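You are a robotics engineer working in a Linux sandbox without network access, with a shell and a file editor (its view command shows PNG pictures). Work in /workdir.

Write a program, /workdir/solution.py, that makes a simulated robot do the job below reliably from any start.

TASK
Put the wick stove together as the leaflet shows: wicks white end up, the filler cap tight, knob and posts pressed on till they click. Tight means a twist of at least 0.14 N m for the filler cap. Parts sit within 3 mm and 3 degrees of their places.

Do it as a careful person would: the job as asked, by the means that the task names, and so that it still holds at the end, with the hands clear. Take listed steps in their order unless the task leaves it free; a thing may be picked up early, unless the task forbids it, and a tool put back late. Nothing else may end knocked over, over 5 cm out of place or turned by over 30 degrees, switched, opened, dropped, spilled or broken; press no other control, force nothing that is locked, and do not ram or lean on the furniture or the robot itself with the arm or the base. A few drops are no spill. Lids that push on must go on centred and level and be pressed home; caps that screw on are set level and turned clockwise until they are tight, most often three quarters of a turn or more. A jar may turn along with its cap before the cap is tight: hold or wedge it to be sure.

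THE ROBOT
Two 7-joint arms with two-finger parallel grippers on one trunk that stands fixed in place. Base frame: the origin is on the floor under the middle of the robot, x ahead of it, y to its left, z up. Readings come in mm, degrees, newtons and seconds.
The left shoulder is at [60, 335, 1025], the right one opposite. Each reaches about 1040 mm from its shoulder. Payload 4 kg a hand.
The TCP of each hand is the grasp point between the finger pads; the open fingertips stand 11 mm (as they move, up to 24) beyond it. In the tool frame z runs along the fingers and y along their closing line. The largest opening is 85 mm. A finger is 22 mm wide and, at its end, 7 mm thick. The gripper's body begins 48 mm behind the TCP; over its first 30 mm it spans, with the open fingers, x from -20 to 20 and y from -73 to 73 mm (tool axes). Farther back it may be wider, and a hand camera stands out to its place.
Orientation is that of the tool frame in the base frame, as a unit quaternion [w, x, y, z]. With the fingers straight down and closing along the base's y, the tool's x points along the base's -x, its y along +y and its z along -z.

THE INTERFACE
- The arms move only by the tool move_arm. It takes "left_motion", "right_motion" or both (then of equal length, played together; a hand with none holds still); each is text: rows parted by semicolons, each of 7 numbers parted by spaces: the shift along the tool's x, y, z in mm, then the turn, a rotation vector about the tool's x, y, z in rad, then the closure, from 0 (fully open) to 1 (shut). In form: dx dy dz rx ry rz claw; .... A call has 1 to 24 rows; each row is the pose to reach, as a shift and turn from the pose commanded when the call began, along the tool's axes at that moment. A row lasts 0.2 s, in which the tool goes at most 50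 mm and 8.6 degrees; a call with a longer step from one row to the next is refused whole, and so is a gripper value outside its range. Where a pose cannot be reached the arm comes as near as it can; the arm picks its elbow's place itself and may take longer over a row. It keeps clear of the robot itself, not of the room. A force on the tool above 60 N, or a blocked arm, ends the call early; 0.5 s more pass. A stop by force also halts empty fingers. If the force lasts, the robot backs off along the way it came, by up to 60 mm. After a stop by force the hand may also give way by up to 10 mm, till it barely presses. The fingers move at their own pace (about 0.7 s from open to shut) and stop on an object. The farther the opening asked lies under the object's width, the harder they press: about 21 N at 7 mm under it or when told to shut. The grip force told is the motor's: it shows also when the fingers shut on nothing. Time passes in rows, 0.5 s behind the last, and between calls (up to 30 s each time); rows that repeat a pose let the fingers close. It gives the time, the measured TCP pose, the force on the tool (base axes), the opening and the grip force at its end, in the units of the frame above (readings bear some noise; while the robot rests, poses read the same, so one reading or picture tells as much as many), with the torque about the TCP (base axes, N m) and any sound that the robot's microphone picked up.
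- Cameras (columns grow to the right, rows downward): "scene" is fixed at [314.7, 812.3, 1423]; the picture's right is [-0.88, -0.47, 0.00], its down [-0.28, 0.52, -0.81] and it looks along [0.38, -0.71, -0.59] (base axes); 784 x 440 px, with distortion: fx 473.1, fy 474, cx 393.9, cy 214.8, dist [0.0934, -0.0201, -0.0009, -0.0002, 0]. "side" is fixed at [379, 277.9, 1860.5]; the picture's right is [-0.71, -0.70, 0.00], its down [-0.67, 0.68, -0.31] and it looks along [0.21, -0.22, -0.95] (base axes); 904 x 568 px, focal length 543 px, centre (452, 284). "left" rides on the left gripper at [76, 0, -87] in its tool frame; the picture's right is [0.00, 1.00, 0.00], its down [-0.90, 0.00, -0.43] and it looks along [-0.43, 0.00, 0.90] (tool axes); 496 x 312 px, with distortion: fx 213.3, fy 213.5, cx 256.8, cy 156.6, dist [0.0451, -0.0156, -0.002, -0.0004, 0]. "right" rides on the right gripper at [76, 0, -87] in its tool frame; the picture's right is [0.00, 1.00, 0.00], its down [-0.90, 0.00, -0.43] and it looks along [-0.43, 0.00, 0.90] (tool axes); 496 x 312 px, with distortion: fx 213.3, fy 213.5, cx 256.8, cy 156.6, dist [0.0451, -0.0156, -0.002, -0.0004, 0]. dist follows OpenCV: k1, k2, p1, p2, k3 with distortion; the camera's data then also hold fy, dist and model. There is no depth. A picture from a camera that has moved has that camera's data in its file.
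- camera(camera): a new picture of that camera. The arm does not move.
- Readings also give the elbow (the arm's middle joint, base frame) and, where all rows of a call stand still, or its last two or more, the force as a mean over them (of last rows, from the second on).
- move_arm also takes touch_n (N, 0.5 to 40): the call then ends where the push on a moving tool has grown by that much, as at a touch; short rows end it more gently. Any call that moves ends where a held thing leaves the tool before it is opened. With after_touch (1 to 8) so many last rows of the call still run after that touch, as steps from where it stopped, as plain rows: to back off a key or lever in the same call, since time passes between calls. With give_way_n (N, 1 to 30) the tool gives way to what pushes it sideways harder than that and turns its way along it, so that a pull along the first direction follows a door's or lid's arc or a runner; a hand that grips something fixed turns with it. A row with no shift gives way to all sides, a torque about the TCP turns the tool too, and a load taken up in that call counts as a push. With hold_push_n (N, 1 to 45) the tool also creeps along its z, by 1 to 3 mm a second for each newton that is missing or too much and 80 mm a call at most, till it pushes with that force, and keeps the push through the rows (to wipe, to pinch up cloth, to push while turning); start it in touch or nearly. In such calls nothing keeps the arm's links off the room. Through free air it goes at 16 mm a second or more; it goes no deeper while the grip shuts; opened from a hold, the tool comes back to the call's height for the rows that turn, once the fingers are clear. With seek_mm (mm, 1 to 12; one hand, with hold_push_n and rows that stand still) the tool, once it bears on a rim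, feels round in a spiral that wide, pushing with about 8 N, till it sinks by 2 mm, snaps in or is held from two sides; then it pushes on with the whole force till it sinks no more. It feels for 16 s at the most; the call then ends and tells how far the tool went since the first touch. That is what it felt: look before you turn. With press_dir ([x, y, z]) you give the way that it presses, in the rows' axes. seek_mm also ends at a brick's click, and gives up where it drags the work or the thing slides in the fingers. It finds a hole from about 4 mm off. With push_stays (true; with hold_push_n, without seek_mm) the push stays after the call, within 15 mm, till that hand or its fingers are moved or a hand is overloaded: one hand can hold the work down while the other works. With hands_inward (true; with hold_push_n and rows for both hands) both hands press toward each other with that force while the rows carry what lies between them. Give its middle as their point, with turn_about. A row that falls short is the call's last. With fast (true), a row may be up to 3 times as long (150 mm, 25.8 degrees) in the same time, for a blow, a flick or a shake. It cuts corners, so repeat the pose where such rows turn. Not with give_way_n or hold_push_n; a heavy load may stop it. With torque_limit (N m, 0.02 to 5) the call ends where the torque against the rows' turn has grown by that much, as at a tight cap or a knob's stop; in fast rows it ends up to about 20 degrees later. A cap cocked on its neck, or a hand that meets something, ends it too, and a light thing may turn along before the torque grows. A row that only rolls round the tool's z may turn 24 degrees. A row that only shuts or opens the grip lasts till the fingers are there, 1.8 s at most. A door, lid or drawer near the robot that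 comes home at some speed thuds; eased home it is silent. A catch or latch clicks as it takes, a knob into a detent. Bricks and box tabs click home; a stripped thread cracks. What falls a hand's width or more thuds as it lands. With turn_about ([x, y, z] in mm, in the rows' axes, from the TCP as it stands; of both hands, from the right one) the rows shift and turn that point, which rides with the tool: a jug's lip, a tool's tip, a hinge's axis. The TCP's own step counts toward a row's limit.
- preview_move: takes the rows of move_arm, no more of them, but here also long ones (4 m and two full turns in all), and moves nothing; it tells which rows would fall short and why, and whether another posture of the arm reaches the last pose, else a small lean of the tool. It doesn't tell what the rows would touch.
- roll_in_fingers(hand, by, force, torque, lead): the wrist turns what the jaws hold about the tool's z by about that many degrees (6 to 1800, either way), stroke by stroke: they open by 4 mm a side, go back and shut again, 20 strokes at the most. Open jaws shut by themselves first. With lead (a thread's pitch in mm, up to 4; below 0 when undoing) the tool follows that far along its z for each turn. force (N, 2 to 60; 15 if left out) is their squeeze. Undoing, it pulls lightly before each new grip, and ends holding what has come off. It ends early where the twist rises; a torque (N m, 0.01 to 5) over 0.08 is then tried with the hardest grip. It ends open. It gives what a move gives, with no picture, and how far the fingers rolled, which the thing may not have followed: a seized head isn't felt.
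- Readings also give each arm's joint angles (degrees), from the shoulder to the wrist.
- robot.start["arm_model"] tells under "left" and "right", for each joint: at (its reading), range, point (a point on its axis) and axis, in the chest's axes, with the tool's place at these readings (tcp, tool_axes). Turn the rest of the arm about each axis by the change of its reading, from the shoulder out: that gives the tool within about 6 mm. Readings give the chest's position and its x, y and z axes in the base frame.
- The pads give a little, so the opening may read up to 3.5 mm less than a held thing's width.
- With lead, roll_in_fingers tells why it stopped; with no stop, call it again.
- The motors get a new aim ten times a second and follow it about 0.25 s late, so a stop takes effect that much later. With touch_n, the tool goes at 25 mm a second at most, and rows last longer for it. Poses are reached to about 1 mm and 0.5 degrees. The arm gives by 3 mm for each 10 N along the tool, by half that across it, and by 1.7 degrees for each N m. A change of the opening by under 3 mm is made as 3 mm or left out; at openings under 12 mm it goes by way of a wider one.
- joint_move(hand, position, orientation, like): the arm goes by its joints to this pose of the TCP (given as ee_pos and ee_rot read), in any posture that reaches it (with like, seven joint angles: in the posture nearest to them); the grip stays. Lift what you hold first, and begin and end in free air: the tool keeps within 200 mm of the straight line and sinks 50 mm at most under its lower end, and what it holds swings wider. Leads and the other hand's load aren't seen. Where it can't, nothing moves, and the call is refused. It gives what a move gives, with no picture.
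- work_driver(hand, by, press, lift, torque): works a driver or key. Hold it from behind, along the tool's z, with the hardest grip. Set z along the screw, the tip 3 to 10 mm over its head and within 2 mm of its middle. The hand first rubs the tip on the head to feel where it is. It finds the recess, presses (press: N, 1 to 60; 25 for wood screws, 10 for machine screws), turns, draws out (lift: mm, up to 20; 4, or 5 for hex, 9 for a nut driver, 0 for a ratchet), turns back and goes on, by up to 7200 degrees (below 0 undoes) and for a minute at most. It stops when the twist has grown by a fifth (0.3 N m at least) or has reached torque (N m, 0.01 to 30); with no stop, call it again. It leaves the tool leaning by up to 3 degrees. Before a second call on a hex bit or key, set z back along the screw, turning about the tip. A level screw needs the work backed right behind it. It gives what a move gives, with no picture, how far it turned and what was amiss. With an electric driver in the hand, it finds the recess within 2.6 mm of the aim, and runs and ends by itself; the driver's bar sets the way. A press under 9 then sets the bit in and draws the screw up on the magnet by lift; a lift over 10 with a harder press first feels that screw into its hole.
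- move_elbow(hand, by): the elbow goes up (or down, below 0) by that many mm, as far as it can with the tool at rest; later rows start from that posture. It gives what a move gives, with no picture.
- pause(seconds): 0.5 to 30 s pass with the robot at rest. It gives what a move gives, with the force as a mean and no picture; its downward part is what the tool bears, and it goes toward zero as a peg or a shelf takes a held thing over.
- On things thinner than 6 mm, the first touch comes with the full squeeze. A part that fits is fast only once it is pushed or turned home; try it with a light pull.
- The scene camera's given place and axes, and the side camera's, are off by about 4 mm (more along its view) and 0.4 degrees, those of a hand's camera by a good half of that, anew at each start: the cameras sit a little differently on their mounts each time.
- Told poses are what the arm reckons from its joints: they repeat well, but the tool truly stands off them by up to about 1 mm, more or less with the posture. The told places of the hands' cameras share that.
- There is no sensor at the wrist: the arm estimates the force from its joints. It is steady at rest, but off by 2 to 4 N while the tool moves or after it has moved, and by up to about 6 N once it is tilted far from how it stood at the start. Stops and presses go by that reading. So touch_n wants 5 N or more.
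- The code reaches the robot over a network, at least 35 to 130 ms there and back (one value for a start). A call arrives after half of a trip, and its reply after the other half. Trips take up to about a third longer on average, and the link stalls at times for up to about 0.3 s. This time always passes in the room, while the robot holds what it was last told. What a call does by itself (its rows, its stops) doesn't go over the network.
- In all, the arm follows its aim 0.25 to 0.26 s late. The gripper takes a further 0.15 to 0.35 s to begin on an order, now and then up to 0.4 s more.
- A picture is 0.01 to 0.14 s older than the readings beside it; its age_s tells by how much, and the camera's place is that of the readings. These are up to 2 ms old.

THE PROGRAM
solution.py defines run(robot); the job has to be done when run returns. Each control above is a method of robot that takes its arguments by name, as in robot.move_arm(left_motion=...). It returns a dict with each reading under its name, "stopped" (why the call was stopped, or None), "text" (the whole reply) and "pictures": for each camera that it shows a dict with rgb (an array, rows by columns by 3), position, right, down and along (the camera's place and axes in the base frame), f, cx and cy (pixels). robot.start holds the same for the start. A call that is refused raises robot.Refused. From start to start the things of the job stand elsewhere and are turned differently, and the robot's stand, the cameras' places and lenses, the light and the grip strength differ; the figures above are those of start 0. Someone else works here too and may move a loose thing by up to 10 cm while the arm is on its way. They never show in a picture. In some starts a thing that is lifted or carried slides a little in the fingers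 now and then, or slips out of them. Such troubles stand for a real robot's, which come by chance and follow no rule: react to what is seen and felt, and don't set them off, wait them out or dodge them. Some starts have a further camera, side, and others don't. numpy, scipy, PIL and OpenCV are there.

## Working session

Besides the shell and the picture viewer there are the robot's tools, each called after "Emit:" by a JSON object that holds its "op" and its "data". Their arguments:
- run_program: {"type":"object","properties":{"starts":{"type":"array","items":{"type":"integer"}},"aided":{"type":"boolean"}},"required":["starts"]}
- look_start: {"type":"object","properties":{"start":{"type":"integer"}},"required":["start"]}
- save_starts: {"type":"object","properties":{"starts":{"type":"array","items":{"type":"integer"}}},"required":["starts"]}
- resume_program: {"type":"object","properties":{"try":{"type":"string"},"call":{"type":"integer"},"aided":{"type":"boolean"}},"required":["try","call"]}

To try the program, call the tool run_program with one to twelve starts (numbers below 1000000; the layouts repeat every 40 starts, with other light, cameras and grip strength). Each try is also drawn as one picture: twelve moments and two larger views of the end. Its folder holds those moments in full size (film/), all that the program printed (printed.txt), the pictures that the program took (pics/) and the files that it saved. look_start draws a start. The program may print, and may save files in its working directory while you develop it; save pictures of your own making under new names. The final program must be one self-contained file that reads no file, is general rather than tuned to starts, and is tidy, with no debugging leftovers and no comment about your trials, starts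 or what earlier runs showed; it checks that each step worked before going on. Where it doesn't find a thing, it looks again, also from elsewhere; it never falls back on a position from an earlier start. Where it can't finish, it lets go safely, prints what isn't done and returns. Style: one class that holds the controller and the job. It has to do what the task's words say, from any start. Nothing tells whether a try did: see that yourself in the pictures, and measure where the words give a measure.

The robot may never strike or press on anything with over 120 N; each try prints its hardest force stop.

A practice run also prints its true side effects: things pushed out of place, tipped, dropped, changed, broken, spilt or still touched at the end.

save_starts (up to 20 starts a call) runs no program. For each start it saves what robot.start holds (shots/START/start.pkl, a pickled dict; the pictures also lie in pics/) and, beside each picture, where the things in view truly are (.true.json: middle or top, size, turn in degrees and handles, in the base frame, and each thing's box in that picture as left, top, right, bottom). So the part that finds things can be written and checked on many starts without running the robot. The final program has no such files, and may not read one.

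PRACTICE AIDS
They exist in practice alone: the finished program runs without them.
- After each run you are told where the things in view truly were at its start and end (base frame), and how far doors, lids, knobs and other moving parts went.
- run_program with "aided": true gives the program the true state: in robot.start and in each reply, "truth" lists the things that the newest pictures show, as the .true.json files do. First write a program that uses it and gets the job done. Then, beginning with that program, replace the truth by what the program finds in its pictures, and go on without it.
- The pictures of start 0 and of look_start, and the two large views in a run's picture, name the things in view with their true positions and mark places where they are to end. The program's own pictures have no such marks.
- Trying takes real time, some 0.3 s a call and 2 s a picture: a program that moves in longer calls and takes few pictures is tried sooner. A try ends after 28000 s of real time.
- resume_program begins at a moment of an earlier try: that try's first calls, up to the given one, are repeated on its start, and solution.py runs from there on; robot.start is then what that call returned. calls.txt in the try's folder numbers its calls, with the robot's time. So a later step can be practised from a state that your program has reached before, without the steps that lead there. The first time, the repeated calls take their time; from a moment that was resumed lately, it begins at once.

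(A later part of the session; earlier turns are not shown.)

```bash
cd /workdir; cat src/e_search.py
```

```text
# ------------------------------------------------------------------ finding things

def board_colour(views):
    """The colour of the largest bright surface in the views; if it is burnt out, its hue is taken from its shade."""
    pixels = np.concatenate([view.image[view.free] for view in views]) + 1
    low, high = np.percentile(pixels[:, 2], [76, 92])
    white = np.median(pixels[(pixels[:, 2] >= low) & (pixels[:, 2] <= high)], axis=0)
    same_hue = np.ptp(np.log(pixels / white), axis=1) < 0.2
    shade = pixels[same_hue & (pixels.max(1) < 240) & (pixels[:, 2] > 0.7 * white[2])]
    if white.max() > 245 and len(shade) > 100:
        white = np.median(shade / shade[:, 2:], axis=0) * white[2]
    return white


def shows_table(view, bench):
    """The pixels that have the table behind them rather than the room."""
    table = bench.shape.solids[-1]
    low, high = apply(bench.pose, np.array([table.low, table.high]))
    rows, columns = np.indices(view.free.shape)
    rays = np.dstack([columns, rows, 1 + 0 * rows]) @ (view.pose[:3, :3] @ inv(view.lens)).T
    spots = view.eye + rays * (view.eye[2] - high[2]) / np.maximum(-rays[..., 2:], 1e-3)
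    return ((spots > low) & (spots < high))[..., :2].all(2)


def colour_map(view, colour):
    """How well each pixel matches a colour, from 0 to 1."""
    if colour not in view.maps:
        r, g, b = np.log((cv2.GaussianBlur(view.image, (0, 0), 0.7) + 8) / (view.white + 8)).transpose(2, 0, 1)
        misses = [sum(((value - value.clip(*limits)) / scale) ** 2 for value, limits, scale
                      in zip((r - g, b - g, (r + g + b) / 3), ranges, (0.06, 0.06, 0.15)))
                  for ranges in COLOURS[colour]]
        view.maps[colour] = (view.trust * np.exp(-np.min(misses, axis=0))).astype(np.float16)
    return view.maps[colour]


def change_map(view):
    """How much each pixel differs from an earlier picture from the same place, from 0 to 1."""
    if "change" not in view.maps:
        old, level = view.before
        step = np.outer(view.eye - old.eye, UP) / (level - view.eye[2])
        warp = old.lens @ old.pose[:3, :3].T @ (np.eye(3) + step) @ view.pose[:3, :3] @ inv(view.lens)
        then = cv2.warpPerspective(old.tone, warp, view.free.shape[::-1], flags=cv2.INTER_CUBIC | cv2.WARP_INVERSE_MAP)
        now, then = (cv2.GaussianBlur(tone, (0, 0), 0.8) for tone in (view.tone, then))
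        noise = np.median(norm(now - then - cv2.blur(now - then, (15, 15)), axis=2)[view.free])
        broad = cv2.medianBlur((128 + 2 * (now - then)).clip(0, 255).astype(np.uint8), 19) / np.float32(2) - 64
        slope = norm(np.hypot(*np.gradient(then, axis=(0, 1))), axis=2)
        change = np.maximum(norm(now - then - broad, axis=2) - 1.5 * noise - 0.4 * slope, 0)
        view.maps["change"] = change / (change + 2 * noise + 2)
    return view.maps["change"]


def sheen_map(view):
    """How much bluer each pixel is than its surroundings, from 0 to 1: steel that lies flat mirrors the ceiling."""
    if "sheen" not in view.maps:
        blue = (128 + 2 * cv2.GaussianBlur(view.tone[..., 2] - view.tone[..., 0], (0, 0), 0.7)).clip(0, 255)
        excess = np.maximum(blue - cv2.medianBlur(blue.astype(np.uint8), 23) - 6, 0)
        view.maps["sheen"] = excess / (excess + 25)
    return view.maps["sheen"]


def cue_map(shape, view):
    """What gives a thing away: its main colour or, for a thin shiny rod, that it wasn't there before."""
    if shape.rod:
        return change_map(view) if view.before else None
    return colour_map(view, shape.colour)


def fresh_cue_map(shape, view, known):
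    """The cue, played down where a known thing of the same colour accounts for it."""
    weight = np.ones(view.free.shape, np.float32)
    for thing in known:
        if thing.shape.colour == shape.colour and not (shape.rod or thing.shape.rod or thing.shape.level):
            pixels = project(view, apply(thing.pose, thing.shape.points)).clip(-5000, 5000)
            cv2.fillConvexPoly(weight, cv2.convexHull(pixels.astype(np.int32)), 0.5)
    return weight * cue_map(shape, view)


def edge_map(view, spread):
    """How clearly there is an edge near each pixel, from 0 to 1, for eight directions of its normal."""
    if spread not in view.maps:
        dx, dy = (ndimage.gaussian_filter(view.tone, (0.8, 0.8, 0), order) for order in ((0, 1, 0), (1, 0, 0)))
        slopes = [norm(dx * x + dy * y, axis=2) for x, y in zip(*np.float32(polar(1, np.arange(0, 180, 22.5))))]
        grain = cv2.GaussianBlur(np.min(slopes, axis=0), (0, 0), 4)
        layers = []
        for k, slope in enumerate(slopes):
            contrast = np.maximum(slope - slopes[k - 4] - 1.6 * grain, 0)
            layer = contrast / (contrast + 1.5 + cv2.GaussianBlur(slope, (0, 0), 4))
            wide = cv2.dilate(layer, np.ones((2 * spread + 1,) * 2, np.uint8))
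            layers.append((layer + cv2.GaussianBlur(wide, (0, 0), 0.4 + spread / 2) * 2) / 3)
        view.maps[spread] = np.dstack(layers).astype(np.float16)
    return view.maps[spread]


def coverage(points, views, maps, blockers=()):
    """The mean of one map per view over the places where the views show some points."""
    total, count = 0, 0
    for view, values in zip(views, maps):
        if values is not None:
            index = pixel_index(view, project(view, points))
            shown = unblocked(points, view.free[index], view.eye, blockers)
            total, count = total + (values[index] * shown).sum(-1, float), count + shown.sum(-1)
    return total / (count + 0.4 * points.shape[-2])


def evidence(shape, poses, views, spread=0, blockers=(), stride=1):
    """How well the pictures bear out a model at each pose: its edges, weighed by its cue."""
    found, expected = 0, 0
    for view in views:
        edges = outline(shape, poses, view, blockers, stride)
        layer = np.round(np.arctan2(edges.normals[..., 1], edges.normals[..., 0]) / np.pi * 8).astype(int) % 8
        found += (edge_map(view, spread)[(*pixel_index(view, edges.pixels), layer)] * edges.lengths).sum(-1)
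        expected += (edges.lengths.sum(-1) + 0.5 * edges.exposed + 0.5 * edges.whole / len(views)) / 2
    if shape.rod:
        steel = apply(poses, line((0, 0, 0), (0, 0, shape.solids[0].high), 3)[:, :3])
        found *= 1 + coverage(steel, views, [sheen_map(view) for view in views], blockers) * (1 - poses[..., 2, 2] ** 2)
    maps = [cue_map(shape, view) for view in views]
    if all(values is None for values in maps):
        return found / expected
    cue = coverage(apply(poses, shape.spots[::stride]), views, maps, blockers)
    return found / expected * (2 * cue if shape.rod else 0.25 + 0.9 * cue)


def presence(shape, pose, views, known):
    """How well close views bear out a thing at one pose. A wick in a hole differs from the hole by its white end."""
    score = evidence(shape, pose, views, 0, known)
    if shape.solids[-1].colour == "cotton":
        end = apply(pose, grid([-2, 0, 2], [-2, 0, 2], [shape.height]))
        score *= 0.6 + 1.6 * coverage(end, views, [colour_map(view, "cotton") for view in views], known)
    return score


def try_hole(shape, hole, views, known):
    """The pose of a rod that would stand in a hole, and how well close views bear it out."""
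    pose = fitted(shape, hole, views, [1, 1, 0.5, 1.5, 1.5, 0.1], blockers=known)
    return pose, presence(shape, pose, views, known)


def proposals(shape, views, low, high, turns, known):
    """For each orientation, the poses at which most of the model's main colour stands out in the views.

    Its middle lies between low and high in x and y, its lowest point between them in z.
    """
    cell = shape.cell
    pad = int(shape.radius / cell) + 2
    count = np.ceil((high - low) / cell).astype(int) + 1
    lowest = apply(turns, shape.points - shape.middle)[..., 2].min(1)
    spots = apply(turns, shape.spots - shape.middle) - lowest[:, None, None] * UP
    steps = np.round(spots / cell).astype(int) + [pad, pad, 0]
    size = count + [2 * pad, 2 * pad, steps[..., 2].max()]
    views = [view for view in views if view.before or not shape.rod]
    maps, volume = [fresh_cue_map(shape, view, known) for view in views], np.zeros(np.roll(size, 1), np.float32)
    for z, layer in enumerate(volume):
        cells = low + cell * (grid(np.arange(size[0]), np.arange(size[1]), [z]) - [pad, pad, 0]).reshape(*size[:2], 3)
        layer[:] = coverage(cells[:, :, None], views, maps)
        around, busy = ndimage.gaussian_filter(layer, 3), layer > 0.1
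        layer[busy] *= separation(known, cells[busy], 1) > 0
        layer -= 0.7 * around
    poses = []
    for rotation, offsets, foot in zip(turns, steps, lowest):
        match = sum(volume[z:z + count[2], x:x + count[0], y:y + count[1]] for x, y, z in offsets)
        best = match.max(0)
        x, y = np.nonzero(best == ndimage.maximum_filter(best, 5))
        top = np.argsort(-best[x, y])[:2 + 600 // len(turns)]
        places = low + cell * np.c_[x[top], y[top], match[:, x[top], y[top]].argmax(0)] - foot * UP
        poses.append(shift(*places.T) @ rotation @ shift(*-shape.middle))
    return np.concatenate(poses)


def distinct(shape, poses, scores, count):
    """The best poses that differ from one another, not all in one place."""
    marks = apply(poses, shape.middle + np.array([[0, 0, 0], [0, 0, 20], [20 * bool(shape.spin), 0, 0]]))
    scores, chosen = scores.copy(), []
    while len(chosen) < count and scores.max() > 0:
        chosen.append(scores.argmax())
        gaps = norm(marks - marks[chosen[-1]], axis=2)
        scores *= np.where(gaps.max(1) < 9, 0, np.where(gaps[:, 0] < 40, 0.94, 1))
    return poses[chosen]


def clearance(shape, poses, known):
    """The gap between a thing and the nearest known one; below 0 where they overlap."""
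    return separation(known, apply(poses, np.concatenate([shape.edges[::2, :3], shape.spots])), 12).min(-1)


def footing(shape, poses, known):
    """1 where a thing stands or lies on something; less where it leans, floats, sinks in or is off the table."""
    lean = shape.radius * np.radians((angle(poses[..., :3, 2], UP) + 45) % 90 - 45)
    upright = 1 / (1 + (lean / 75) ** 2)
    if not known:
        return upright
    gap = clearance(shape, poses, known)
    off = separation(known, apply(poses, shape.middle[None]) - 300 * UP, 1)[..., 0] > 0
    return upright * (0.5 + 0.5 / (1 + (gap / np.where(gap > 0, 8, 6)) ** 2)) * np.where(off, 0.5, 1)


def steadiness(shape, pose, known):
    """1 where a thing has its middle over what it touches; less where it would topple."""
    points = apply(pose, np.concatenate([shape.edges[:, :3], shape.points]))
    gaps = separation(known, points, 20)
    contacts = (points - apply(pose, shape.middle[None]))[gaps < gaps.min() + 2.5, :2]
    overhang = max(0, (contacts @ np.array(polar(1, np.arange(0, 360, 15)))).min(0).max())
    return 0.7 + 0.3 / (1 + (5 * overhang / shape.radius) ** 2)


def climb(shape, poses, views, known):
    """Better each pose by trying others around it, in ever smaller steps."""
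    random = np.random.default_rng(0)
    lean = min(14, np.degrees(1.5 * shape.cell / shape.radius))
    size = np.array([shape.cell] * 3 + [lean * (not shape.level)] * 2 + [lean])
    for scale, spread in ((1, 2), (0.8, 2), (0.6, 1), (0.4, 1), (0.3, 1)):
        steps = (random.normal(size=(50, 6)) * size * scale * (np.arange(50) > 0)[:, None]).T
        tries = poses[:, None] @ shift(*shape.middle) @ shift(*steps[:3]) @ turn(*steps[3:]) @ shift(*-shape.middle)
        scores = [evidence(shape, some, views, spread, stride=2) * footing(shape, some, known)
                  for some in np.split(tries, range(4, len(tries), 4))]
        poses = tries[np.arange(len(poses)), np.concatenate(scores).argmax(1)]
    return poses


def laid_down(shape, pose, known):
    """The nearest pose in which a thing stands or lies flat on what is under it."""
    axis = pose[:3, 2]
    flat = np.sign(axis[2]) * UP if abs(axis[2]) > 0.7 else axis * [1, 1, 0]
    centre = shift(*apply(pose, shape.middle[None])[0])
    pose = centre @ swing(axis, flat) @ inv(centre) @ pose
    heights = shift(z=np.arange(9, -9, -0.5)) @ pose
    return heights[np.argmax(clearance(shape, heights, known) < 0.25)]


def settle(shape, pose, views, known, flat):
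    """Fit a rough pose to the pictures, flat on its support or at any lean, and find its turn about its axis."""
    sigma = [5, 5, 0.1 if known else 5, 0.01, 0.01, 8] if flat else [5, 5, 5, 10, 10, 10]
    if flat and known:
        pose = laid_down(shape, pose, known)
    pose = fitted(shape, pose, views, sigma, blockers=known)
    if shape.spin:
        turned = pose @ turn(z=np.arange(0, shape.spin, 2))
        pose = fitted(shape, turned[evidence(shape, turned, views, 1).argmax()], views, sigma, blockers=known)
    return right_way_round(shape, pose, views, known) if shape.rod else pose


def right_way_round(shape, pose, views, known):
    """Slide a rod along its axis, either end first, to where its ends match the pictures best.

    When it lies, a wick's white end is less blue than its steel, and a post's round pin has a glint.
    """
    ends = np.array([np.eye(4), shape.flip])
    poses = (pose @ shift(z=np.arange(-24, 25))[:, None] @ ends).reshape(-1, 4, 4)
    scores = evidence(shape, poses, views, 0, known) * footing(shape, poses, known) * (1 + 0.2 * poses[:, 2, 2] ** 3)
    if shape.solids[1].colour == "cotton":
        blueness = [view.tone[..., 2] - view.tone[..., 0] for view in views]
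        body, top = (coverage(apply(poses, skin(part, 2.5, inset=True)), views, blueness, known) for part in shape.solids)
        cue = np.tanh((body - top) / 20)
    else:
        cue = 2 * np.tanh(sum(glint(poses, view, known) for view in views))
    return poses[np.argmax(scores * (1 + cue * (1 - poses[:, 2, 2] ** 2)))]


def glint(poses, view, known):
    """How much the brightest spot on a post's pin outshines what lies on every side of it, at each pose."""
    axis = apply(poses, grid([0], [0], range(153, 169)))
    across = np.cross(poses[0, :3, 2], unit(view.eye - axis.mean((0, 1))))
    pixels = project(view, axis[:, :, None] + np.arange(-7, 8)[:, None] * unit(across))
    grey = cv2.remap(view.image, pixels.reshape(len(poses), -1, 2).astype(np.float32), None, cv2.INTER_LINEAR)
    patches = sliding_window_view(np.log(grey.mean(-1) + 30).reshape(pixels.shape[:-1]), (11, 11), (1, 2))
    sides = [patches[..., :5, 5], patches[..., 6:, 5], patches[..., 5, :5], patches[..., 5, 6:]]
    excess = (patches[..., 5, 5] - np.min(sides, -1).max(0)).max((1, 2))
    shown = unblocked(axis, view.free[pixel_index(view, project(view, axis))], view.eye, known).all(1)
    return np.maximum(excess - 0.05, 0) * shown * norm(across) ** 4


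def wrong_way_round(shape, pose, views, known):
    """Whether a thing is likely the other way up.

    A knob or cap is, if the end that should be hollow looks plain or the other one hollow.
    Other things whose ends differ hardly ever stand on their heads.
    """
    if not shape.mouth:
        return pose[2, 2] < -0.9 and not (shape.reversible or shape.rod)
    vote = 0
    for view, (z, outward) in product(views, ((0, -1), (shape.height, 1))):
        face = apply(pose, skin(tube(shape.mouth, z, z), 1.5))
        facing = outward * pose[:3, 2] @ unit(view.eye - face.mean(0))
        index = pixel_index(view, project(view, face))
        if facing > 0.25 and unblocked(face, view.free[index], view.eye, known).all():
            dark, bright = np.percentile(view.image[index].max(1) + 10, [8, 75])
            vote += outward * facing * (0.78 - dark / bright)
    return vote > 0


def search(shape, views, low, high, known, sockets=(), decoys=(), guess=None):
    """The pose of a thing that the views bear out best, and how well they do.

    It rests on something in the region from low to high, or sits in one of the sockets.
    Decoys are places where it has been looked for in vain.
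    """
    def likelihood(poses):
        misses = sum(norm(apply(poses, shape.middle[None])[..., 0, :] - decoy, axis=-1) < 25 for decoy in decoys)
        taken = separation([thing for thing in known if thing.shape is shape], apply(poses, shape.spots), 1) < 1
        return footing(shape, poses, known) * 0.7 ** misses * (taken.mean(-1) < 0.3)

    axes = directions(15)
    axes = axes[axes[:, 2] > -0.1] if shape.reversible else axes
    turns = turn(z=np.arange(0, shape.spin, shape.spin / 36)) if shape.level else swing(UP, axes)
    poses = proposals(shape, views, np.array(low, float), np.array(high, float), turns, known)
    scores = [evidence(shape, some, views, 2, stride=2) * likelihood(some) for some in np.array_split(poses, 8)]
    poses = distinct(shape, poses, np.concatenate(scores) + 1e-6, 16)
    poses = climb(shape, poses, views, known)
    poses = distinct(shape, poses, evidence(shape, poses, views, 1) * likelihood(poses) + 1e-6, 6)
    if not (shape.level or shape.reversible or shape.rod):
        poses = np.concatenate([poses, poses[:2] @ shape.flip])
    if guess is not None:
        poses = np.concatenate([poses, [guess]])
    if shape.mouth:
        centre = shift(*apply(poses[0], shape.middle[None])[0])
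        poses = np.concatenate([poses, centre @ swing(UP, directions(30)) @ shift(*-shape.middle)])
    found = []
    for pose, flat in product(poses, [True] if shape.level else [True, False]):
        pose = settle(shape, pose, views, known, flat)
        odds = likelihood(pose) * (1 if flat else 0.95 * steadiness(shape, pose, known))
        odds *= 0.7 if wrong_way_round(shape, pose, views, known) else 1
        found.append((pose, odds * evidence(shape, pose, views, 0, known)))
    for pose in sockets:
        pose = fitted(shape, pose, views, [1.5, 1.5, 2, 1, 1, 1], blockers=known)
        found.append((pose, 1.05 * evidence(shape, pose, views, 0, known)))
    return max(found, key=lambda pair: pair[1])
```

```bash
cd /workdir; cat src/a_geo.py src/b_models.py
```

```text
"""Put the wick stove together with two arms and their hand cameras.

Every thing is a rigid model made of tubes and boxes. The same models serve to
find the things in the pictures and to keep the hands clear of them. Lengths
are in mm, angles in degrees, and a pose is a 4 x 4 matrix in the base frame.
"""
from contextlib import suppress
from functools import lru_cache
from itertools import combinations, islice, product
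from types import SimpleNamespace as Record

import cv2
import numpy as np
from numpy.lib.stride_tricks import sliding_window_view
from numpy.linalg import inv, norm
from scipy import ndimage
from scipy.spatial.transform import Rotation


# ------------------------------------------------------------------ poses

def shift(x=0, y=0, z=0):
    """Pure translation(s); the arguments broadcast."""
    v = np.stack(np.broadcast_arrays(x, y, z), -1)
    pose = np.tile(np.eye(4), v.shape[:-1] + (1, 1))
    pose[..., :3, 3] = v
    return pose


def turn(x=0, y=0, z=0):
    """Pure rotation(s) by a rotation vector; the arguments broadcast."""
    v = np.stack(np.broadcast_arrays(x, y, z), -1).astype(float)
    pose = np.tile(np.eye(4), v.shape[:-1] + (1, 1))
    matrices = Rotation.from_rotvec(v.reshape(-1, 3), degrees=True).as_matrix()
    pose[..., :3, :3] = matrices.reshape(v.shape[:-1] + (3, 3))
    return pose


def apply(pose, points):
    return points @ np.swapaxes(pose[..., :3, :3], -1, -2) + pose[..., None, :3, 3]


def unit(v):
    return v / (norm(v, axis=-1, keepdims=True) + 1e-9)


def angle(a, b):
    return np.degrees(np.arccos(np.clip((unit(a) * unit(b)).sum(-1), -1, 1)))


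def rotation_vector(pose):
    return Rotation.from_matrix(pose[..., :3, :3]).as_rotvec(degrees=True)


def swing(a, b):
    """The shortest rotation(s) from direction a to direction b."""
    v = unit(np.cross(a, b) + [1e-7, 0, 0]) * angle(a, b)[..., None]
    return turn(*np.moveaxis(v, -1, 0))


def polar(radius, degrees):
    return radius * np.cos(np.radians(degrees)), radius * np.sin(np.radians(degrees))


def grid(*axes):
    return np.stack(np.meshgrid(*axes, indexing="ij"), -1).reshape(-1, len(axes))


def span(low, high, step):
    return np.linspace(low, high, int(np.ceil((high - low) / step)) + 1)


def directions(step):
    """Unit vectors all round, about `step` degrees apart, with straight up, level and straight down among them."""
    return np.array([(*polar(across, a), up) for up, across in zip(*polar(1, np.arange(0, 181, step)))
                     for a in np.linspace(0, 360, max(1, round(360 * across / step)), endpoint=False)])


UP = np.array([0, 0, 1.0])
DOWN = turn(y=180)      # the tool with its fingers straight down


# ------------------------------------------------------------------ solids

def tube(outer, low, high, inner=0, at=(0, 0), colour=None):
    return Record(round=True, inner=inner, outer=outer, low=low, high=high,
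                  pose=shift(*at), back=shift(-at[0], -at[1]), colour=colour)


def box(xs, ys, zs, yaw=0, colour=None):
    low, high = np.sort([xs, ys, zs], axis=1).T
    return Record(round=False, low=low, high=high, pose=turn(z=yaw), back=turn(z=-yaw), colour=colour)


def skin(solid, step, inset=False):
    """Points all over a solid's surface, about `step` apart, or just under it."""
    cut = inset * np.minimum(2, (solid.high - solid.low) / 3)
    low, high = solid.low + cut, solid.high - cut
    if solid.round:
        outer = solid.outer - inset * min(2, (solid.outer - solid.inner) / 2)
        rings = [(r, z) for r in span(solid.inner, outer, step) for z in span(low, high, step)
                 if r == outer or z in (low, high)]
        points = np.array([(*polar(r, a), z) for r, z in rings
                           for a in np.arange(0, 360, 360 / np.ceil(1 + 6.3 * r / step))])
    else:
        points = grid(*(span(a, b, step) for a, b in zip(low, high)))
        points = points[((points == low) | (points == high)).any(1)]
    return apply(solid.pose, points)


def distance(solid, points):
    """Signed distance of points from a solid."""
    x, y, z = apply(solid.back, points).T
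    if solid.round:
        r = np.hypot(x, y)
        radial = np.maximum(r - solid.outer, solid.inner - r) if solid.inner else r - solid.outer
        out = np.array([radial, np.maximum(solid.low - z, z - solid.high)])
    else:
        out = np.array([np.maximum(a - v, v - b) for v, a, b in zip((x, y, z), solid.low, solid.high)])
    return norm(np.maximum(out, 0), axis=0) + np.minimum(out.max(0), 0)


def hides(solid, points, eye, slack=0.4):
    """Whether a solid lies between points and the eye."""
    p = apply(solid.back, points)
    d = apply(solid.back, eye) - p + 1e-9
    axes = slice(2, 3) if solid.round else slice(0, 3)
    t0, t1 = ((face - p[..., axes]) / d[..., axes] for face in (solid.low + slack, solid.high - slack))
    enter, leave = np.minimum(t0, t1).max(-1).clip(0), np.maximum(t0, t1).min(-1).clip(None, 1)
    if not solid.round:
        return enter < leave
    nearest = np.clip(-(p[..., 0] * d[..., 0] + p[..., 1] * d[..., 1]) / (d[..., 0] ** 2 + d[..., 1] ** 2),
                      enter, leave)
    r = [np.hypot(p[..., 0] + t * d[..., 0], p[..., 1] + t * d[..., 1]) for t in (nearest, enter, leave)]
    return (enter < leave) & (r[0] < solid.outer - slack) & (np.maximum(r[1], r[2]) > solid.inner + slack)


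def separation(things, points, horizon=70):
    """Signed distance of points from the nearest of some things, up to the horizon."""
    flat = points.reshape(-1, 3)
    gaps = np.full(len(flat), float(horizon))
    low, high = flat.min(0, initial=np.inf), flat.max(0, initial=-np.inf)
    for thing in things:
        centre, reach = middle(thing), thing.shape.radius + horizon
        if norm(centre - centre.clip(low, high)) < reach:
            near = ((flat - centre) ** 2).sum(1) < reach ** 2
            local = apply(inv(thing.pose), flat[near])
            gaps[near] = np.min([gaps[near]] + [distance(solid, local) for solid in thing.shape.solids], axis=0)
    return gaps.reshape(points.shape[:-1])


def middle(thing):
    return apply(thing.pose, thing.shape.middle[None])[0]


def bottom(thing):
    return apply(thing.pose, thing.shape.points)[:, 2].min()


def top(thing):
    return apply(thing.pose, thing.shape.points)[:, 2].max()


# ------------------------------------------------------------------ the things of the job

def ring(radius, z, at=(0, 0)):
    """Points on a level circle, each with the step to the next."""
    count = 2 * int(7 + 0.35 * radius)
    x, y = polar(radius, np.linspace(0, 360, count, endpoint=False))
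    return np.c_[at[0] + x, at[1] + y, z + 0 * x, 2 * np.pi / count * np.c_[-y, x, 0 * x]]


def line(start, end, step=6, pose=np.eye(4)):
    """Points on a straight edge, each with the step to the next."""
    start, end = apply(pose, np.array([start, end], float))
    count = int(2 + norm(end - start) / step)
    along = (np.arange(count)[:, None] + 0.5) / count
    return np.c_[start + along * (end - start), np.tile((end - start) / count, (count, 1))]


def frame(x, y, z):
    """The edges of a level rectangle with half sides x and y."""
    corners = [(x, y, z), (-x, y, z), (-x, -y, z), (x, -y, z)]
    return [line(corners[k - 1], corners[k]) for k in range(4)]


def model(solids, edges, cell=4, spin=0, level=False, reversible=False, rod=False, mouth=0, plain=False,
          grips=(), entry=0, rise=0, drops=(0,), clicks=0, sinks=0):
    """A rigid thing. The sides of its coloured tubes count as edges, too.

    cell: the step in which it is searched for     spin: the turn after which it looks the same (0 if round)
    level: it can only stand level                 reversible: its two ends are alike
    rod: it is thin and stands in holes            mouth: the radius within which its lower end is hollow
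    entry: how high over its seat it may touch     rise: how high over its seat it clears the stove's parts
    drops: heights from which it may be let go     clicks: the height of its shoulder, if it is pressed home
    sinks: how far it goes down as it is screwed   plain: only its silhouette shows
    """
    points = np.concatenate([skin(s, 2 * cell) for s in solids])
    centre = (points.min(0) + points.max(0)) / 2
    spots = np.concatenate([skin(s, cell, inset=True) for s in solids if s.colour == solids[0].colour or rod])
    spots = np.random.default_rng(0).permutation(spots)[:16 * cell - 20]
    return Record(solids=solids, edges=np.concatenate(edges), points=points, spots=spots, colour=solids[0].colour,
                  middle=centre, radius=norm(points - centre, axis=1).max(), height=points[:, 2].max(),
                  flip=shift(*centre) @ turn(y=180) @ shift(*-centre), cell=cell, spin=spin, level=level,
                  reversible=reversible, rod=rod, mouth=mouth, grips=grips, entry=entry, rise=rise, drops=drops,
                  clicks=clicks, sinks=sinks, plain=plain)


def grip(width, low, high, anchors, depth, x=0, y=0, yaw=0, release=None):
    """A line on a part, from height low to high, that the pads may take: at an anchor, `depth` behind their tips."""
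    return Record(width=width, low=low, high=high, anchors=anchors, depth=depth, x=x, y=y, yaw=yaw,
                  release=release or width + 8)


BOARD_THICKNESS = 12
BURNER = 106.7      # height of the burner's floor over the board
TANK = 62           # height at which wicks and posts rest
NECK, SPINDLE = (-48, 83), (-48, -83)
WICK_HOLES = [polar(38, 22.5 + 45 * k) for k in range(8)]
SOCKETS = [polar(90, a) for a in (60, 180, 300)]
STANDS = {"wick": grid([20, -20], [-54, -18, 18, 54]), "post": grid([0], [40, 0, -40])}      # in the two blocks

# Ranges of log(red / green), log(blue / green) and log(brightness), relative to the board.
# Steel mirrors what it stands on, so it has one range for the board and one for the table.
COLOURS = {
    "wood": [((0.13, 0.21), (-0.24, -0.12), (-1.0, -0.25))],
    "green": [((-0.8, -0.12), (-0.2, 0.05), (-1.8, -0.3))],
    "red": [((0.55, 1.5), (-0.2, 0.2), (-1.8, -0.2))],
    "brass": [((-0.1, 0.35), (-0.9, -0.4), (-1.0, 0.4))],
    "iron": [((-0.07, 0.04), (0.07, 0.2), (-2.2, -0.75))],
    "cotton": [((-0.03, 0.05), (-0.07, 0.05), (-0.55, 0.4))],
    "steel": [((-0.03, 0.1), (-0.14, 0.04), (-2.0, -0.45)), ((0.1, 0.4), (-0.45, -0.1), (-2.8, -1.25))],
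}

MODELS = {
    "stove": model(
        [tube(116.4, 0, 57, colour="green"), tube(104, 57, TANK + 1), tube(43, TANK, BURNER - 4),
         tube(67.9, BURNER - 4, BURNER), tube(67.9, BURNER, 114.5, 65), tube(25.5, BURNER, 114.5),
         tube(46.6, BURNER, 111.5, 44.5), tube(10.2, TANK, 95.4, at=NECK), tube(6.6, TANK, 87, at=SPINDLE),
         tube(3, 87, 96, at=SPINDLE)] + [tube(10.65, TANK, 77, 6.5, at) for at in SOCKETS],
        [ring(116.4, 57), ring(67.9, 114.5), ring(25, 114.5), ring(8.6, 95.4, NECK), ring(6.6, 87, SPINDLE)]
        + [ring(5.7, BURNER, at) for at in WICK_HOLES] + [ring(r, 77, at) for at in SOCKETS for r in (7.8, 10.65)],
        spin=360, level=True, cell=8),
    "bench": model([box((-225, 135), (-430, 430), (-BOARD_THICKNESS, 0)),
                    box((-250, 500), (-730, 470), (-400, -BOARD_THICKNESS))], frame(1, 1, 0), cell=100),
    "counter": model([box((-700, -290), (-1000, -580), (0, 185)), box((-700, -370), (-1000, -760), (185, 340))],
                     frame(1, 1, 0), cell=100),
    "pot": model([tube(135, 0, 220, at=(290, -540))], frame(1, 1, 0), cell=30),
    "wick block": model([box((-36, 36), (-70, 70), (0, 25), colour="wood")], frame(36, 70, 25) + frame(36, 70, 0),
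                        spin=180, level=True),
    "post block": model([box((-16, 16), (-56, 56), (0, 35), colour="wood")], frame(16, 56, 35) + frame(16, 56, 0),
                        spin=180, level=True),
    "backdrop": model([box((200, 600), (-800, 470), (0, 120)), box((240, 600), (-800, 470), (120, 400))],
                      frame(1, 1, 0), cell=100),
    "knob": model(
        [tube(13, 0, 13.5, colour="red"), tube(11, 13.5, 17, colour="red")],
        [ring(13, 0), ring(13, 13.5), ring(11, 17)],
        mouth=7, plain=True, grips=[grip(26, 0, 14, [9], 7)], entry=8, rise=20, clicks=17),
    "filler cap": model(
        [tube(15, 0, 16, 12.5, colour="brass"), tube(13.5, 13.5, 16, colour="brass")],
        [ring(15, 0), ring(14.5, 16), ring(12.5, 0), ring(12.5, 13.5)],
        mouth=11.5, grips=[grip(30, 0, 16, [9], 7)], entry=5.5, rise=18, sinks=6),
    "wick": model(
        [tube(3.8, 0, 40, colour="steel"), tube(3.8, 40, 64, colour="cotton")], [ring(3.8, z) for z in (0, 40, 64)],
        rod=True, grips=[grip(7.6, 25, 64, [55, 49, 43], 9, release=14), grip(7.6, 0, 25, [8], 9, release=14)],
        entry=45, rise=70, drops=(10, 18, 26)),
    "inner chimney": model(
        [tube(29, 0, 85, 27.3, colour="steel")], [ring(r, z) for r in (29, 27.3) for z in (0, 85)],
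        reversible=True, cell=5, grips=[grip(58, 0, 85, [70, 55], 13)], entry=8, rise=28),
    "flame spreader": model(
        [tube(26, 0, 6, colour="iron"), tube(29.6, 6, 8.5, colour="iron"), tube(6, 8.5, 26, colour="iron")],
        [ring(29.6, 8.5), ring(29.6, 6), ring(6, 26), ring(26, 0)],
        grips=[grip(12, 10, 26, [18.5], 8), grip(59, 4, 10, [7], 5)], entry=6, rise=18),
    "outer chimney": model(
        [tube(49, 0, 90, 47.4, colour="steel")], [ring(r, z) for r in (49, 47.4) for z in (0, 90)],
        reversible=True, cell=6, grips=[grip(2, 0, 90, [84], 8, y=48.2, release=8)], entry=8, rise=116),
    "heat shield": model(
        [tube(64, 0, 105, 62.8, colour="green")], [ring(r, z) for r in (64, 62.8) for z in (0, 105)],
        reversible=True, cell=6, grips=[grip(2, 0, 105, [99], 7, y=63.4, release=9)], entry=8, rise=116),
    "post": model(
        [tube(6, 0, 155, colour="steel"), tube(3, 155, 164, colour="steel")], [ring(6, 0), ring(6, 155), ring(3, 162)],
        rod=True, grips=[grip(12, 60, 155, [138, 110, 84, 149], 14), grip(12, 0, 60, [8], 14)],
        entry=15, rise=27, clicks=155),
    "pan support": model(
        [tube(103.8, 0, 3, 72.7, colour="iron")]
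        + [box((30, 103), (-1.8, 1.8), (3, 20), yaw, colour="iron") for yaw in range(0, 360, 60)],
        [ring(103.8, 3), ring(72.7, 3)] + [ring(4.2, 3, polar(90, a)) for a in (30, 150, 270)]
        + [line((30, y, z), (72, y, z), 8, turn(z=yaw)) for yaw, y, z in grid(range(0, 360, 60), (-1.8, 1.8), (3, 20))],
        spin=120, cell=6, grips=[grip(3.6, 3, 20, [11], 9, x=39, yaw=yaw) for yaw in (0, 60)], entry=9, rise=20),
}


def rack(rod):
    """The model of a block with a rod in each of its stands."""
    block, radius, height = MODELS[f"{rod} block"], MODELS[rod].solids[0].outer, MODELS[rod].height
    return model(block.solids + [tube(radius, block.height, height, at=at, colour="steel") for at in STANDS[rod]],
                 [block.edges] + [ring(radius, height, at)[::2] for at in STANDS[rod]], spin=180, level=True)


MODELS.update({f"{rod} rack": rack(rod) for rod in STANDS})

# The leaflet's steps in their order: a part and its seat on the stove.
STEPS = ([("knob", shift(*SPINDLE, 88)), ("filler cap", shift(*NECK, 90))]
         + [("wick", shift(*hole, TANK)) for hole in WICK_HOLES]
         + [("inner chimney", shift(z=BURNER)), ("flame spreader", shift(z=BURNER + 79)),
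            ("outer chimney", shift(z=BURNER)), ("heat shield", shift(z=BURNER))]
         + [("post", shift(*socket, TANK)) for socket in SOCKETS]
         + [("pan support", shift(z=TANK + 155) @ turn(z=30))])


def make_thing(name, pose):
    """A thing where it stands.

    sure: it was seen there from close by      lost: it may be anywhere
    seated: its step is done                   fast: it has clicked
    decoys: where it was looked for in vain    heading: where its top may point, as it didn't fit otherwise
    """
    return Record(name=name, shape=MODELS[name], pose=pose, views=[], sure=False, lost=False, seated=False, fast=False,
                  decoys=[], heading=np.zeros(3), setbacks=0)


def misfit(shape, pose, seat):
    """How far a part is off a seat, in units of what is allowed: 3 mm and 3 degrees."""
    error = inv(seat) @ pose
    lean = angle(error[:3, 2] * (np.sign(error[2, 2]) if shape.reversible else 1), UP)
    twist = np.degrees(np.arctan2(error[1, 0], error[0, 0])) if shape.spin else 0
    twist = abs((twist + shape.spin / 2) % (shape.spin or 1) - shape.spin / 2)
    offset = apply(error, shape.middle[None])[0] - shape.middle
    return max(norm(offset - offset[2].clip(-shape.sinks, 0) * UP), lean, twist) / 3
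```

```bash
cd /workdir; cat src/d_views.py; cat h_dev.py h_drop.py rv.py
```

```text
# ------------------------------------------------------------------ pictures

def camera_pose(picture):
    return np.r_[np.column_stack([picture[key] for key in ("right", "down", "along", "position")]), [[0, 0, 0, 1]]]


def make_view(picture, pose, tool, opening):
    """An undistorted picture taken from `pose`; `free` marks the pixels that the hand leaves open."""
    height, width = picture["rgb"].shape[:2]
    lens = np.array([[picture["f"], 0, picture["cx"]], [0, picture.get("fy", picture["f"]), picture["cy"]], [0, 0, 1]])
    x, y = cv2.initUndistortRectifyMap(lens, np.array(picture.get("dist", [0.0] * 5), float), None, lens,
                                       (width, height), cv2.CV_32FC1)
    image = cv2.remap(picture["rgb"].astype(np.float32), x, y, cv2.INTER_CUBIC, borderMode=cv2.BORDER_REPLICATE)
    view = Record(image=image.clip(0, 255), lens=lens, pose=pose, eye=pose[:3, 3], maps={}, before=None,
                  trust=1)
    free = ((x > 3) & (x < width - 4) & (y > 3) & (y < height - 4)).astype(np.uint8)
    if tool is not None:
        for solid in hand_model(round(opening)).fingers:
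            pixels = project(view, apply(tool, grid(*zip(solid.low, solid.high))))
            cv2.fillConvexPoly(free, cv2.convexHull(pixels.round().astype(np.int32)), 0)
    view.free = cv2.erode(free, np.ones((3, 3), np.uint8), borderValue=0) > 0
    tone = 85 * np.log(view.image + 80)
    grey = tone.mean(2, keepdims=True)
    view.tone = 0.8 * grey + 2.5 * (tone - grey)
    return view


def project(view, points):
    p = (points - view.eye) @ (view.pose[:3, :3] @ view.lens.T)
    return p[..., :2] / np.maximum(p[..., 2:], 1e-3)


def pixel_index(view, pixels):
    """Row and column of the nearest pixels; what lies outside falls on the border, which is never free."""
    height, width = view.free.shape
    return ((pixels[..., 1] + 0.5).clip(0, height - 1).astype(int),
            (pixels[..., 0] + 0.5).clip(0, width - 1).astype(int))


def unblocked(points, seen, eye, things):
    """Those of the seen points that no thing hides from the eye."""
    for thing in things:
        back = inv(thing.pose)
        local, origin = apply(back, points), apply(back, eye[None])[0]
        near = seen & (norm(np.cross(unit(local - origin), thing.shape.middle - origin), axis=-1) < thing.shape.radius)
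        if near.any():
            seen[near] = ~np.any([hides(solid, local[near], origin[None]) for solid in thing.shape.solids], axis=0)
    return seen


def outline(shape, poses, view, blockers=(), stride=1):
    """A model's edges as a view shows them, for one pose or many."""
    eye = apply(inv(poses), view.eye[None])
    edges = [np.broadcast_to(shape.edges[::stride], poses.shape[:-2] + shape.edges[::stride].shape)]
    for solid in shape.solids:
        if solid.round and solid.colour and solid.high - solid.low > 8:
            side = line((0, 0, solid.low), (0, 0, solid.high), max(3, solid.outer / 8))[::stride]
            x, y, _ = np.moveaxis(eye - solid.pose[:3, 3], -1, 0)
            bearing = np.degrees(np.arctan2(y, x))
            spread = np.degrees(np.arccos(np.minimum(solid.outer / np.hypot(x, y), 1)))
            for x, y in (polar(solid.outer, bearing - spread), polar(solid.outer, bearing + spread)):
                edges.append(np.stack(np.broadcast_arrays(x + solid.pose[0, 3], y + solid.pose[1, 3], *side.T[2:]), -1))
    edges = np.concatenate(edges, -2)
    points = apply(poses, edges[..., :3])
    pixels = project(view, points)
    steps = 10 * (project(view, apply(poses, edges[..., :3] + 0.1 * edges[..., 3:])) - pixels)
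    exposed = unblocked(points, view.free[pixel_index(view, pixels)], view.eye, blockers)
    seen = exposed.copy()
    for solid in shape.solids:
        seen &= ~hides(solid, edges[..., :3], eye)
    normals = unit(steps[..., ::-1] * [1, -1])
    full = norm(edges[..., 3:], axis=-1) * view.lens[0, 0] / norm(eye - shape.middle, axis=-1)
    if shape.plain:
        beyond = normals @ np.swapaxes(pixels, -1, -2) - (normals * pixels).sum(-1, keepdims=True)
        outermost = np.minimum(beyond.max(-1), -beyond.min(-1)) < 0.4
        seen, full = seen & outermost, norm(steps, axis=-1) * outermost
    return Record(points=points, pixels=pixels, normals=normals, seen=seen,
                  lengths=norm(steps, axis=-1) * seen, exposed=(full * exposed).sum(-1), whole=full.sum(-1))


def nearest_edges(view, pixels, normals, reach):
    """The offsets along the normals at which the picture has an edge, and the edges' contrast."""
    steps = np.arange(-reach - 2.5, reach + 2.51, 0.5)
    profile = 0
    for aside in (-1, 0, 1):
        spots = (pixels + aside * normals[:, ::-1] * [1, -1])[:, None] + steps[:, None] * normals[:, None]
        profile = profile + cv2.remap(view.tone, spots.astype(np.float32), None, cv2.INTER_CUBIC) / 3
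    slope = 2 * norm(ndimage.gaussian_filter1d(profile, 1.3, axis=1, order=1), axis=2)
    before, here, after = slope[:, :-2], slope[:, 1:-1], slope[:, 2:]
    steps = steps[1:-1]
    peaks = here * (here >= before) * (here > after) * (abs(steps) <= reach) * np.exp(-0.5 * (steps / reach) ** 2)
    best = np.arange(len(pixels)), peaks.argmax(1)
    bend = np.minimum(before[best] - 2 * here[best] + after[best], -1e-6)
    return steps[best[1]] + (0.25 * (before[best] - after[best]) / bend).clip(-0.5, 0.5), peaks[best]


def fit(things, views, sigma, reaches=(4, 3, 2, 1.5, 1.5), blockers=(), pivot=None):
    """The small common motion of some things that lays their edges on those of the pictures.

    sigma tells how far they may stray: along and about the axes of `pivot`.
    """
    pivot = shift(*middle(things[0])) if pivot is None else pivot
    axes, stiffness, change = pivot[:3, :3], np.diag(1 / np.square(sigma)), np.zeros(6)
    motion = np.eye(4)
    for reach in reaches:
        slopes, offsets, weights = [np.zeros((0, 6))], [[]], [[]]
        for view, thing in product(views, things):
            edges = outline(thing.shape, motion @ thing.pose, view, [other for other in blockers if other is not thing])
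            if not edges.seen.any():
                continue
            points, pixels, normals = edges.points[edges.seen], edges.pixels[edges.seen], edges.normals[edges.seen]
            offset, contrast = nearest_edges(view, pixels, normals, reach)
            pull = 10 * ((project(view, points + 0.1 * axes.T[:, None]) - pixels) * normals).sum(-1).T
            slopes.append(np.c_[pull, np.radians(np.cross((points - pivot[:3, 3]) @ axes, pull))])
            offsets.append(offset)
            weights.append(contrast ** 2 / (contrast ** 2 + 25) * np.minimum(edges.lengths[edges.seen] / 2, 1))
        slopes, offsets, weights = (np.concatenate(v) for v in (slopes, offsets, weights))
        offsets = offsets + slopes @ change
        for scale in (reach, reach / 2, reach / 3, reach / 3):
            weighted = slopes.T * weights / (1 + ((offsets - slopes @ change) / scale) ** 2)
            change = np.linalg.solve(weighted @ slopes + stiffness, weighted @ offsets)
        motion = pivot @ shift(*change[:3]) @ turn(*change[3:]) @ inv(pivot)
    return motion


def fitted(shape, pose, views, sigma, **options):
    return fit([Record(shape=shape, pose=pose)], views, sigma, **options) @ pose


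def calibrate(pictures, opening):
    """Where a hand's camera truly sits in the tool frame, from the open fingers in its pictures."""
    tip, edges = fingertip(opening), []
    for y in (-opening / 2, opening / 2):
        s = np.sign(y)
        edges += [line((-11, y, tip - 33), (-11, y, tip - 6), 2), line((-7, y, tip), (7, y, tip), 2),
                  line((9.6, y + 2 * s, tip - 1.8), (9.6, y + 5 * s, tip - 1.8), 0.8),
                  line((11, y + 6.5 * s, tip - 5), (11, y + 6.5 * s, tip - 30), 2.5),
                  line((11, y + 2 * s, tip - 37.5), (11, y + 5.5 * s, tip - 37.5), 0.8)]
    views = [make_view(picture, CAMERA, None, opening) for picture in pictures]
    fingers = Record(solids=[], edges=np.concatenate(edges), middle=np.zeros(3), plain=False)
    return inv(fitted(fingers, np.eye(4), views, [3] * 3 + [0.1] * 3, pivot=CAMERA,
                      reaches=(12, 10, 8, 6, 4, 3, 2, 1.5, 1.2, 1.2))) @ CAMERA


# ================================================================== development wrapper
import pickle, time, traceback
np.set_printoptions(precision=1, suppress=True, linewidth=250)
_N = {'stove wick': 'wick', 'wick knob': 'knob', 'support post': 'post'}
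def _truth(r):
    t = r.get('truth') or []
    return t['things'] if isinstance(t, dict) else t
class _Proxy:
    def __init__(s, robot, dev): s._r, s._d, s.start, s.Refused, s.n = robot, dev, robot.start, robot.Refused, 0
    def __getattr__(s, name):
        def f(**k):
            s.n += 1
            try: r = getattr(s._r, name)(**k)
            except s.Refused as e: s._d.note('REFUSED', name, e); raise
            if name == 'camera': s._d.truth = _truth(r); s._d.npic += 1; return r
            h = k.get('hand') or ('left' if 'left_motion' in k else 'right')
            extra = [l[:170].replace('the force on the tool changed by as much as was asked', 'TOUCH').split('; the commanded')[0] for l in r['text'].split('\n') if not l.startswith(('t:', 'left_', 'right_', 'chest', 'left joints', 'right joints'))]
            s._d.calls.write(f"{s.n} t{r['t']} {name[:5]} {h[0]} n{k.get(h+'_motion','').count(';')+1} {({a:b for a,b in k.items() if 'motion' not in a and a not in ('hand','position','orientation','like')} or '')} p{r[h+'_ee_pos']} F{r[h+'_contact_force']} w{r[h+'_grip_width']} f{r[h+'_finger_force']} J{np.round(r[h+'_joint angles']).astype(int).tolist()} {extra or ''}\n")
            odd = [e for e in extra if 'TOUCH' not in e and not e.startswith(('fingers rolled', 'strokes'))]
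            if odd: s._d.note('   !', odd)
            return r
        return f
class Dev(StoveAssembly):
    def __init__(s, robot):
        s.log, s.calls, s.truth, s.npic, s.rec, s.stack = open('log.txt', 'w', 1), open('moves.txt', 'w', 1), [], 0, [], []
        super().__init__(_Proxy(robot, s))
    def note(s, *a):
        print(f"{s.robot.n}/{s.npic}", *a, file=s.log); print('#', *a, file=s.calls)
    def err(s, t):
        c = [u for u in s.truth if _N.get(u['name'], u['name']) == t.name]
        if not c: return ''
        P = apply(t.pose, t.shape.points); m = (P.min(0) + P.max(0)) / 2; u = min(c, key=lambda u: norm(m - u['centre']))
        return f"err{m-u['centre']} T{angle(t.pose[:3,2],UP):.0f}/{u['tilt']}"
    def state(s): return [(t.name, t.pose, t.seated, t.lost) for t in s.things]
    def shoot(s, arm):
        sh = super().shoot(arm); L = arm.load
        s.rec.append(dict(k=s.npic, why=tuple(s.stack), hand=arm.name, tool=sh.tool, opening=sh.opening, things=s.state(), truth=s.truth, load=L and (L.part.name, L.hold, L.grip), part=[t is getattr(s, 'cur', None) for t in s.things + [getattr(s, 'cur', None)]].index(True)))
        return sh
def _wrap(name, after):
    def f(s, *a, **k):
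        s.stack.append(name); t0 = time.process_time()
        if name in ('bring', 'locate'): s.cur = a[0]
        try: r = getattr(StoveAssembly, name)(s, *a, **k)
        except Trouble as e:
            if not getattr(e, 'told', 0): s.note('TROUBLE', '>'.join(s.stack), e, _last); e.told = 1
            raise
        finally: s.stack.pop()
        m = after and after(s, r, *a)
        if m: s.note(' ' * len(s.stack) + name, m + (f' cpu{time.process_time()-t0:.0f}' if time.process_time() - t0 > 6 else ''))
        return r
    setattr(Dev, name, f)
_last = {'ev': 0}
def _spy(name):
    g = globals()[name]
    def f(*a, **k):
        r = g(*a, **k)
        if name == 'search': _last['s'] = round(float(r[1]), 2); _found[0] = r[0]
        elif np.ndim(r) == 0: _last['ev'] = round(float(r), 2)
        return r
    globals()[name] = f
_spy('search'); _spy('presence')
def _m(M, at): return f"{apply(M,at[None])[0]-at}r{rotation_vector(M)}"
_wrap('take_stock', lambda s, r: f"S{s.stove.pose[:3,3]} yaw{rotation_vector(s.stove.pose)[2]:.1f} " )
_wrap('locate', lambda s, r, p: f"{p.name} {middle(p)-s.stove.pose[:3,3]} T{angle(p.pose[:3,2],UP):.0f} {_last} {s.err(p)}")
_wrap('plan_aside', lambda s, p, t: 'none' if not p else f"{p.arm.name} c{p.cost:.1f} o{p.opening} pitch{angle(p.grasp[:3,2],-UP):.0f} at{p.grasp[:3,3]} to{p.goal[:3,3]-s.stove.pose[:3,3]} drop{p.drop}")
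_wrap('plan_fitting', lambda s, p, t, *a: 'lay_aside' not in s.stack and (f"{t.name} none" if not p else f"{t.name} {p.arm.name} c{p.cost:.1f} w{p.grip.width}/{p.opening} pitch{angle(p.grasp[:3,2],-UP):.0f} at{p.grasp[:3,3]} drop{p.drop}"))
_wrap('pick', lambda s, r, p, pl: f"ev{_last['ev']} moved{(p.pose-pl.pose)[:3,3]} w{s.width(pl.arm)} f{s.reading[pl.arm.name+'_finger_force']} {s.err(p)}")
def _sight(s, arm, view):
    h = arm.load.hold; s.rec[-1]['why'] += ('sight',); s.stack.append('sight'); M = StoveAssembly.sight(s, arm, view); s.stack.pop(); p = arm.load.part
    s.note(f"   sight hold{_m(arm.load.hold@inv(h),h[:3,3])} {s.err(p)}"); return M
Dev.sight = _sight
_wrap('register', lambda s, M, v: s.stack[-1] == 'insert' and f"{_m(M,s.cur.pose[:3,3])} {s.err(s.cur)}")
def _go(s, arm, goal, step=35, touch=None):
    r = StoveAssembly.go(s, arm, goal, step, touch)
    if step == 1.3 and s.stack[-1] == 'insert': s.note(f"   tap {r} z{s.cur.pose[2,3]-s.stove.pose[2,3]:.1f} F{s.reading[arm.name+'_contact_force']}")
    return r
Dev.go = _go
_wrap('insert', None)
_wrap('inspect', lambda s, r, p: f"{_last}" if p.shape.rod else f"{_last} misfit{min(misfit(p.shape,_found[0],x) for x in [p.pose]+s.open_seats(p.name)):.2f} {s.err(make_thing(p.name,_found[0]))}")
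_found = [None]
_wrap('press', lambda s, r, arm, p: f"{p.fast} F{s.reading[arm.name+'_contact_force']}")
_wrap('confirm', lambda s, r, p, arm: f"ev{_last['ev']} misfit{min(misfit(p.shape,p.pose,s.stove.pose@st.seat) for st in s.open_steps(p.name)):.2f} {s.err(p)}")
def _tb(name):
    g = getattr(Dev, name)
    def f(s, *a, **k):
        try: return g(s, *a, **k)
        except (Trouble, s.robot.Refused): raise
        except Exception: s.note(traceback.format_exc()); raise
    setattr(Dev, name, f)
for _n in ('complete', 'take_stock', 'find_rods'): _tb(_n)
_wrap('find_in_holes', lambda s, r, *a: f"{r} {_last}")
for _n in ('survey', 'bring', 'secure', 'look_closely', 'travel', 'park', 'release', 'empty_hands', 'update_others'): _wrap(_n, None)
for _n in ('tighten', 'press_from_above', 'lay_aside'): _wrap(_n, lambda s, r, *a: 'done')
def run(robot):
    s = Dev(robot); t0 = time.time()
    try: s.run()
    except Exception: s.note(traceback.format_exc()); print(traceback.format_exc()[-600:])
    s.note(f"END t{s.reading['t']} real{time.time()-t0:.0f} cpu{time.process_time():.0f} mem{__import__('resource').getrusage(0).ru_maxrss>>10}")
    pickle.dump(dict(rec=s.rec, mount={a.name: a.mount for a in s.arms}, white={a.name: a.white for a in s.arms}, things=s.state()), open('rec.pkl', 'wb'))


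# ================================================================== practice only: drop things on purpose
class Drop(Dev):
    def __init__(s, robot):
        super().__init__(robot)
        s.rng = np.random.default_rng(int(abs(robot.start['left_ee_pos'][0] * 1000 + robot.start['right_ee_pos'][1] * 10))); s.left = None
        s.steps = [st for st in s.steps if st.name not in ('wick', 'filler cap', 'flame spreader')]
    def pick(s, part, plan):
        super().pick(part, plan)
        first = not getattr(part, 'dropped', False); part.dropped = True
        s.left = int(s.rng.integers(6, 26 if part.name == 'post' else 16)) if first and part.name in ('knob', 'post') else None
    def call(s, arm, steps, **o):
        if s.left is None or not arm.load or o: return super().call(arm, steps, **o)
        if s.left >= len(steps) - 1:
            s.left -= len(steps) - 1; return super().call(arm, steps, **o)
        n, s.left = max(s.left - 1, 0), None; steps = steps[:n + 4]; load = arm.load
        claw = np.where(np.arange(len(steps)) >= n, 1 - (load.grip.width + 14) / OPEN, 1.0)
        rows = np.c_[steps[:, :3, 3], np.radians(rotation_vector(steps)), claw]
        s.reading = s.robot.move_arm(**{f"{arm.name}_motion": "; ".join(" ".join(f"{v:.4f}" for v in row) for row in rows)})
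        load.part.pose = s.tool(arm) @ load.hold; load.part.lost = True; arm.load = None; arm.parked = False; arm.opening = load.grip.width + 14
        s.note('DROP', load.part.name, middle(load.part) - s.stove.pose[:3, 3])
        raise Missing("it slipped out of the fingers")
    def complete(s, name):
        s.ATTEMPTS = 5
        try: super().complete(name)
        except Trouble as e:
            s.note('GAVE UP', name); print('GAVE UP', name)
            if name == 'post': raise
            s.steps = [st for st in s.steps if st.name != name]
Dev = Drop
from dev import *
import json,os
from PIL import Image
class Run:
    def __init__(s,tag):
        s.dir=sorted(glob.glob(f'runs/{tag}')+glob.glob(f'runs/{tag}_*'))[0]; s.d=pickle.load(open(s.dir+'/rec.pkl','rb'))
        s.files=[f for f in sorted(glob.glob(s.dir+'/pics/*.png'),key=lambda f:int(os.path.basename(f).split('_')[0])) if not os.path.basename(f).startswith('000_')]
        s.rec={r['k']:r for r in s.d['rec']}; s.cache={}
    def pic(s,k):
        f=s.files[k-1]; p=json.load(open(f[:-4]+'.json')); p['rgb']=np.array(Image.open(f).convert('RGB')); return p
    def view(s,k):
        if k not in s.cache:
            r=s.rec[k]; v=make_view(s.pic(k),r['tool']@s.d['mount'][r['hand']],r['tool'],r['opening']); v.white=s.d['white'][r['hand']]; s.cache[k]=v
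        return s.cache[k]
    def things(s,k):
        out=[]
        for n,p,seated,lost in s.rec[k]['things']:
            t=make_thing(n,p); t.seated,t.lost=seated,lost; out.append(t)
        return out
    def part(s,k): return s.things(k)[s.rec[k]['part']]
    def true(s,k,t):
        c=[u for u in s.rec[k]['truth'] if NAME.get(u['name'],u['name'])==t.name]
        return min(c,key=lambda u:norm(middle(t)-u['centre'])) if c else None
    def crop(s,k,w=90,size=260,over=True,X=None):
        t=s.part(k); return label(show(s.view(k),[(t.shape,t.pose)]*over,middle(t) if X is None else X,w,size),f"{k} {s.rec[k]['why'][-1]}")
def sheet(ims,n=6,f='v/a.png'):
    ims=list(ims); ims+=[ims[0]*0]*(-len(ims)%n); cv2.imwrite(f,np.vstack([np.hstack(ims[i:i+n]) for i in range(0,len(ims),n)]))
```

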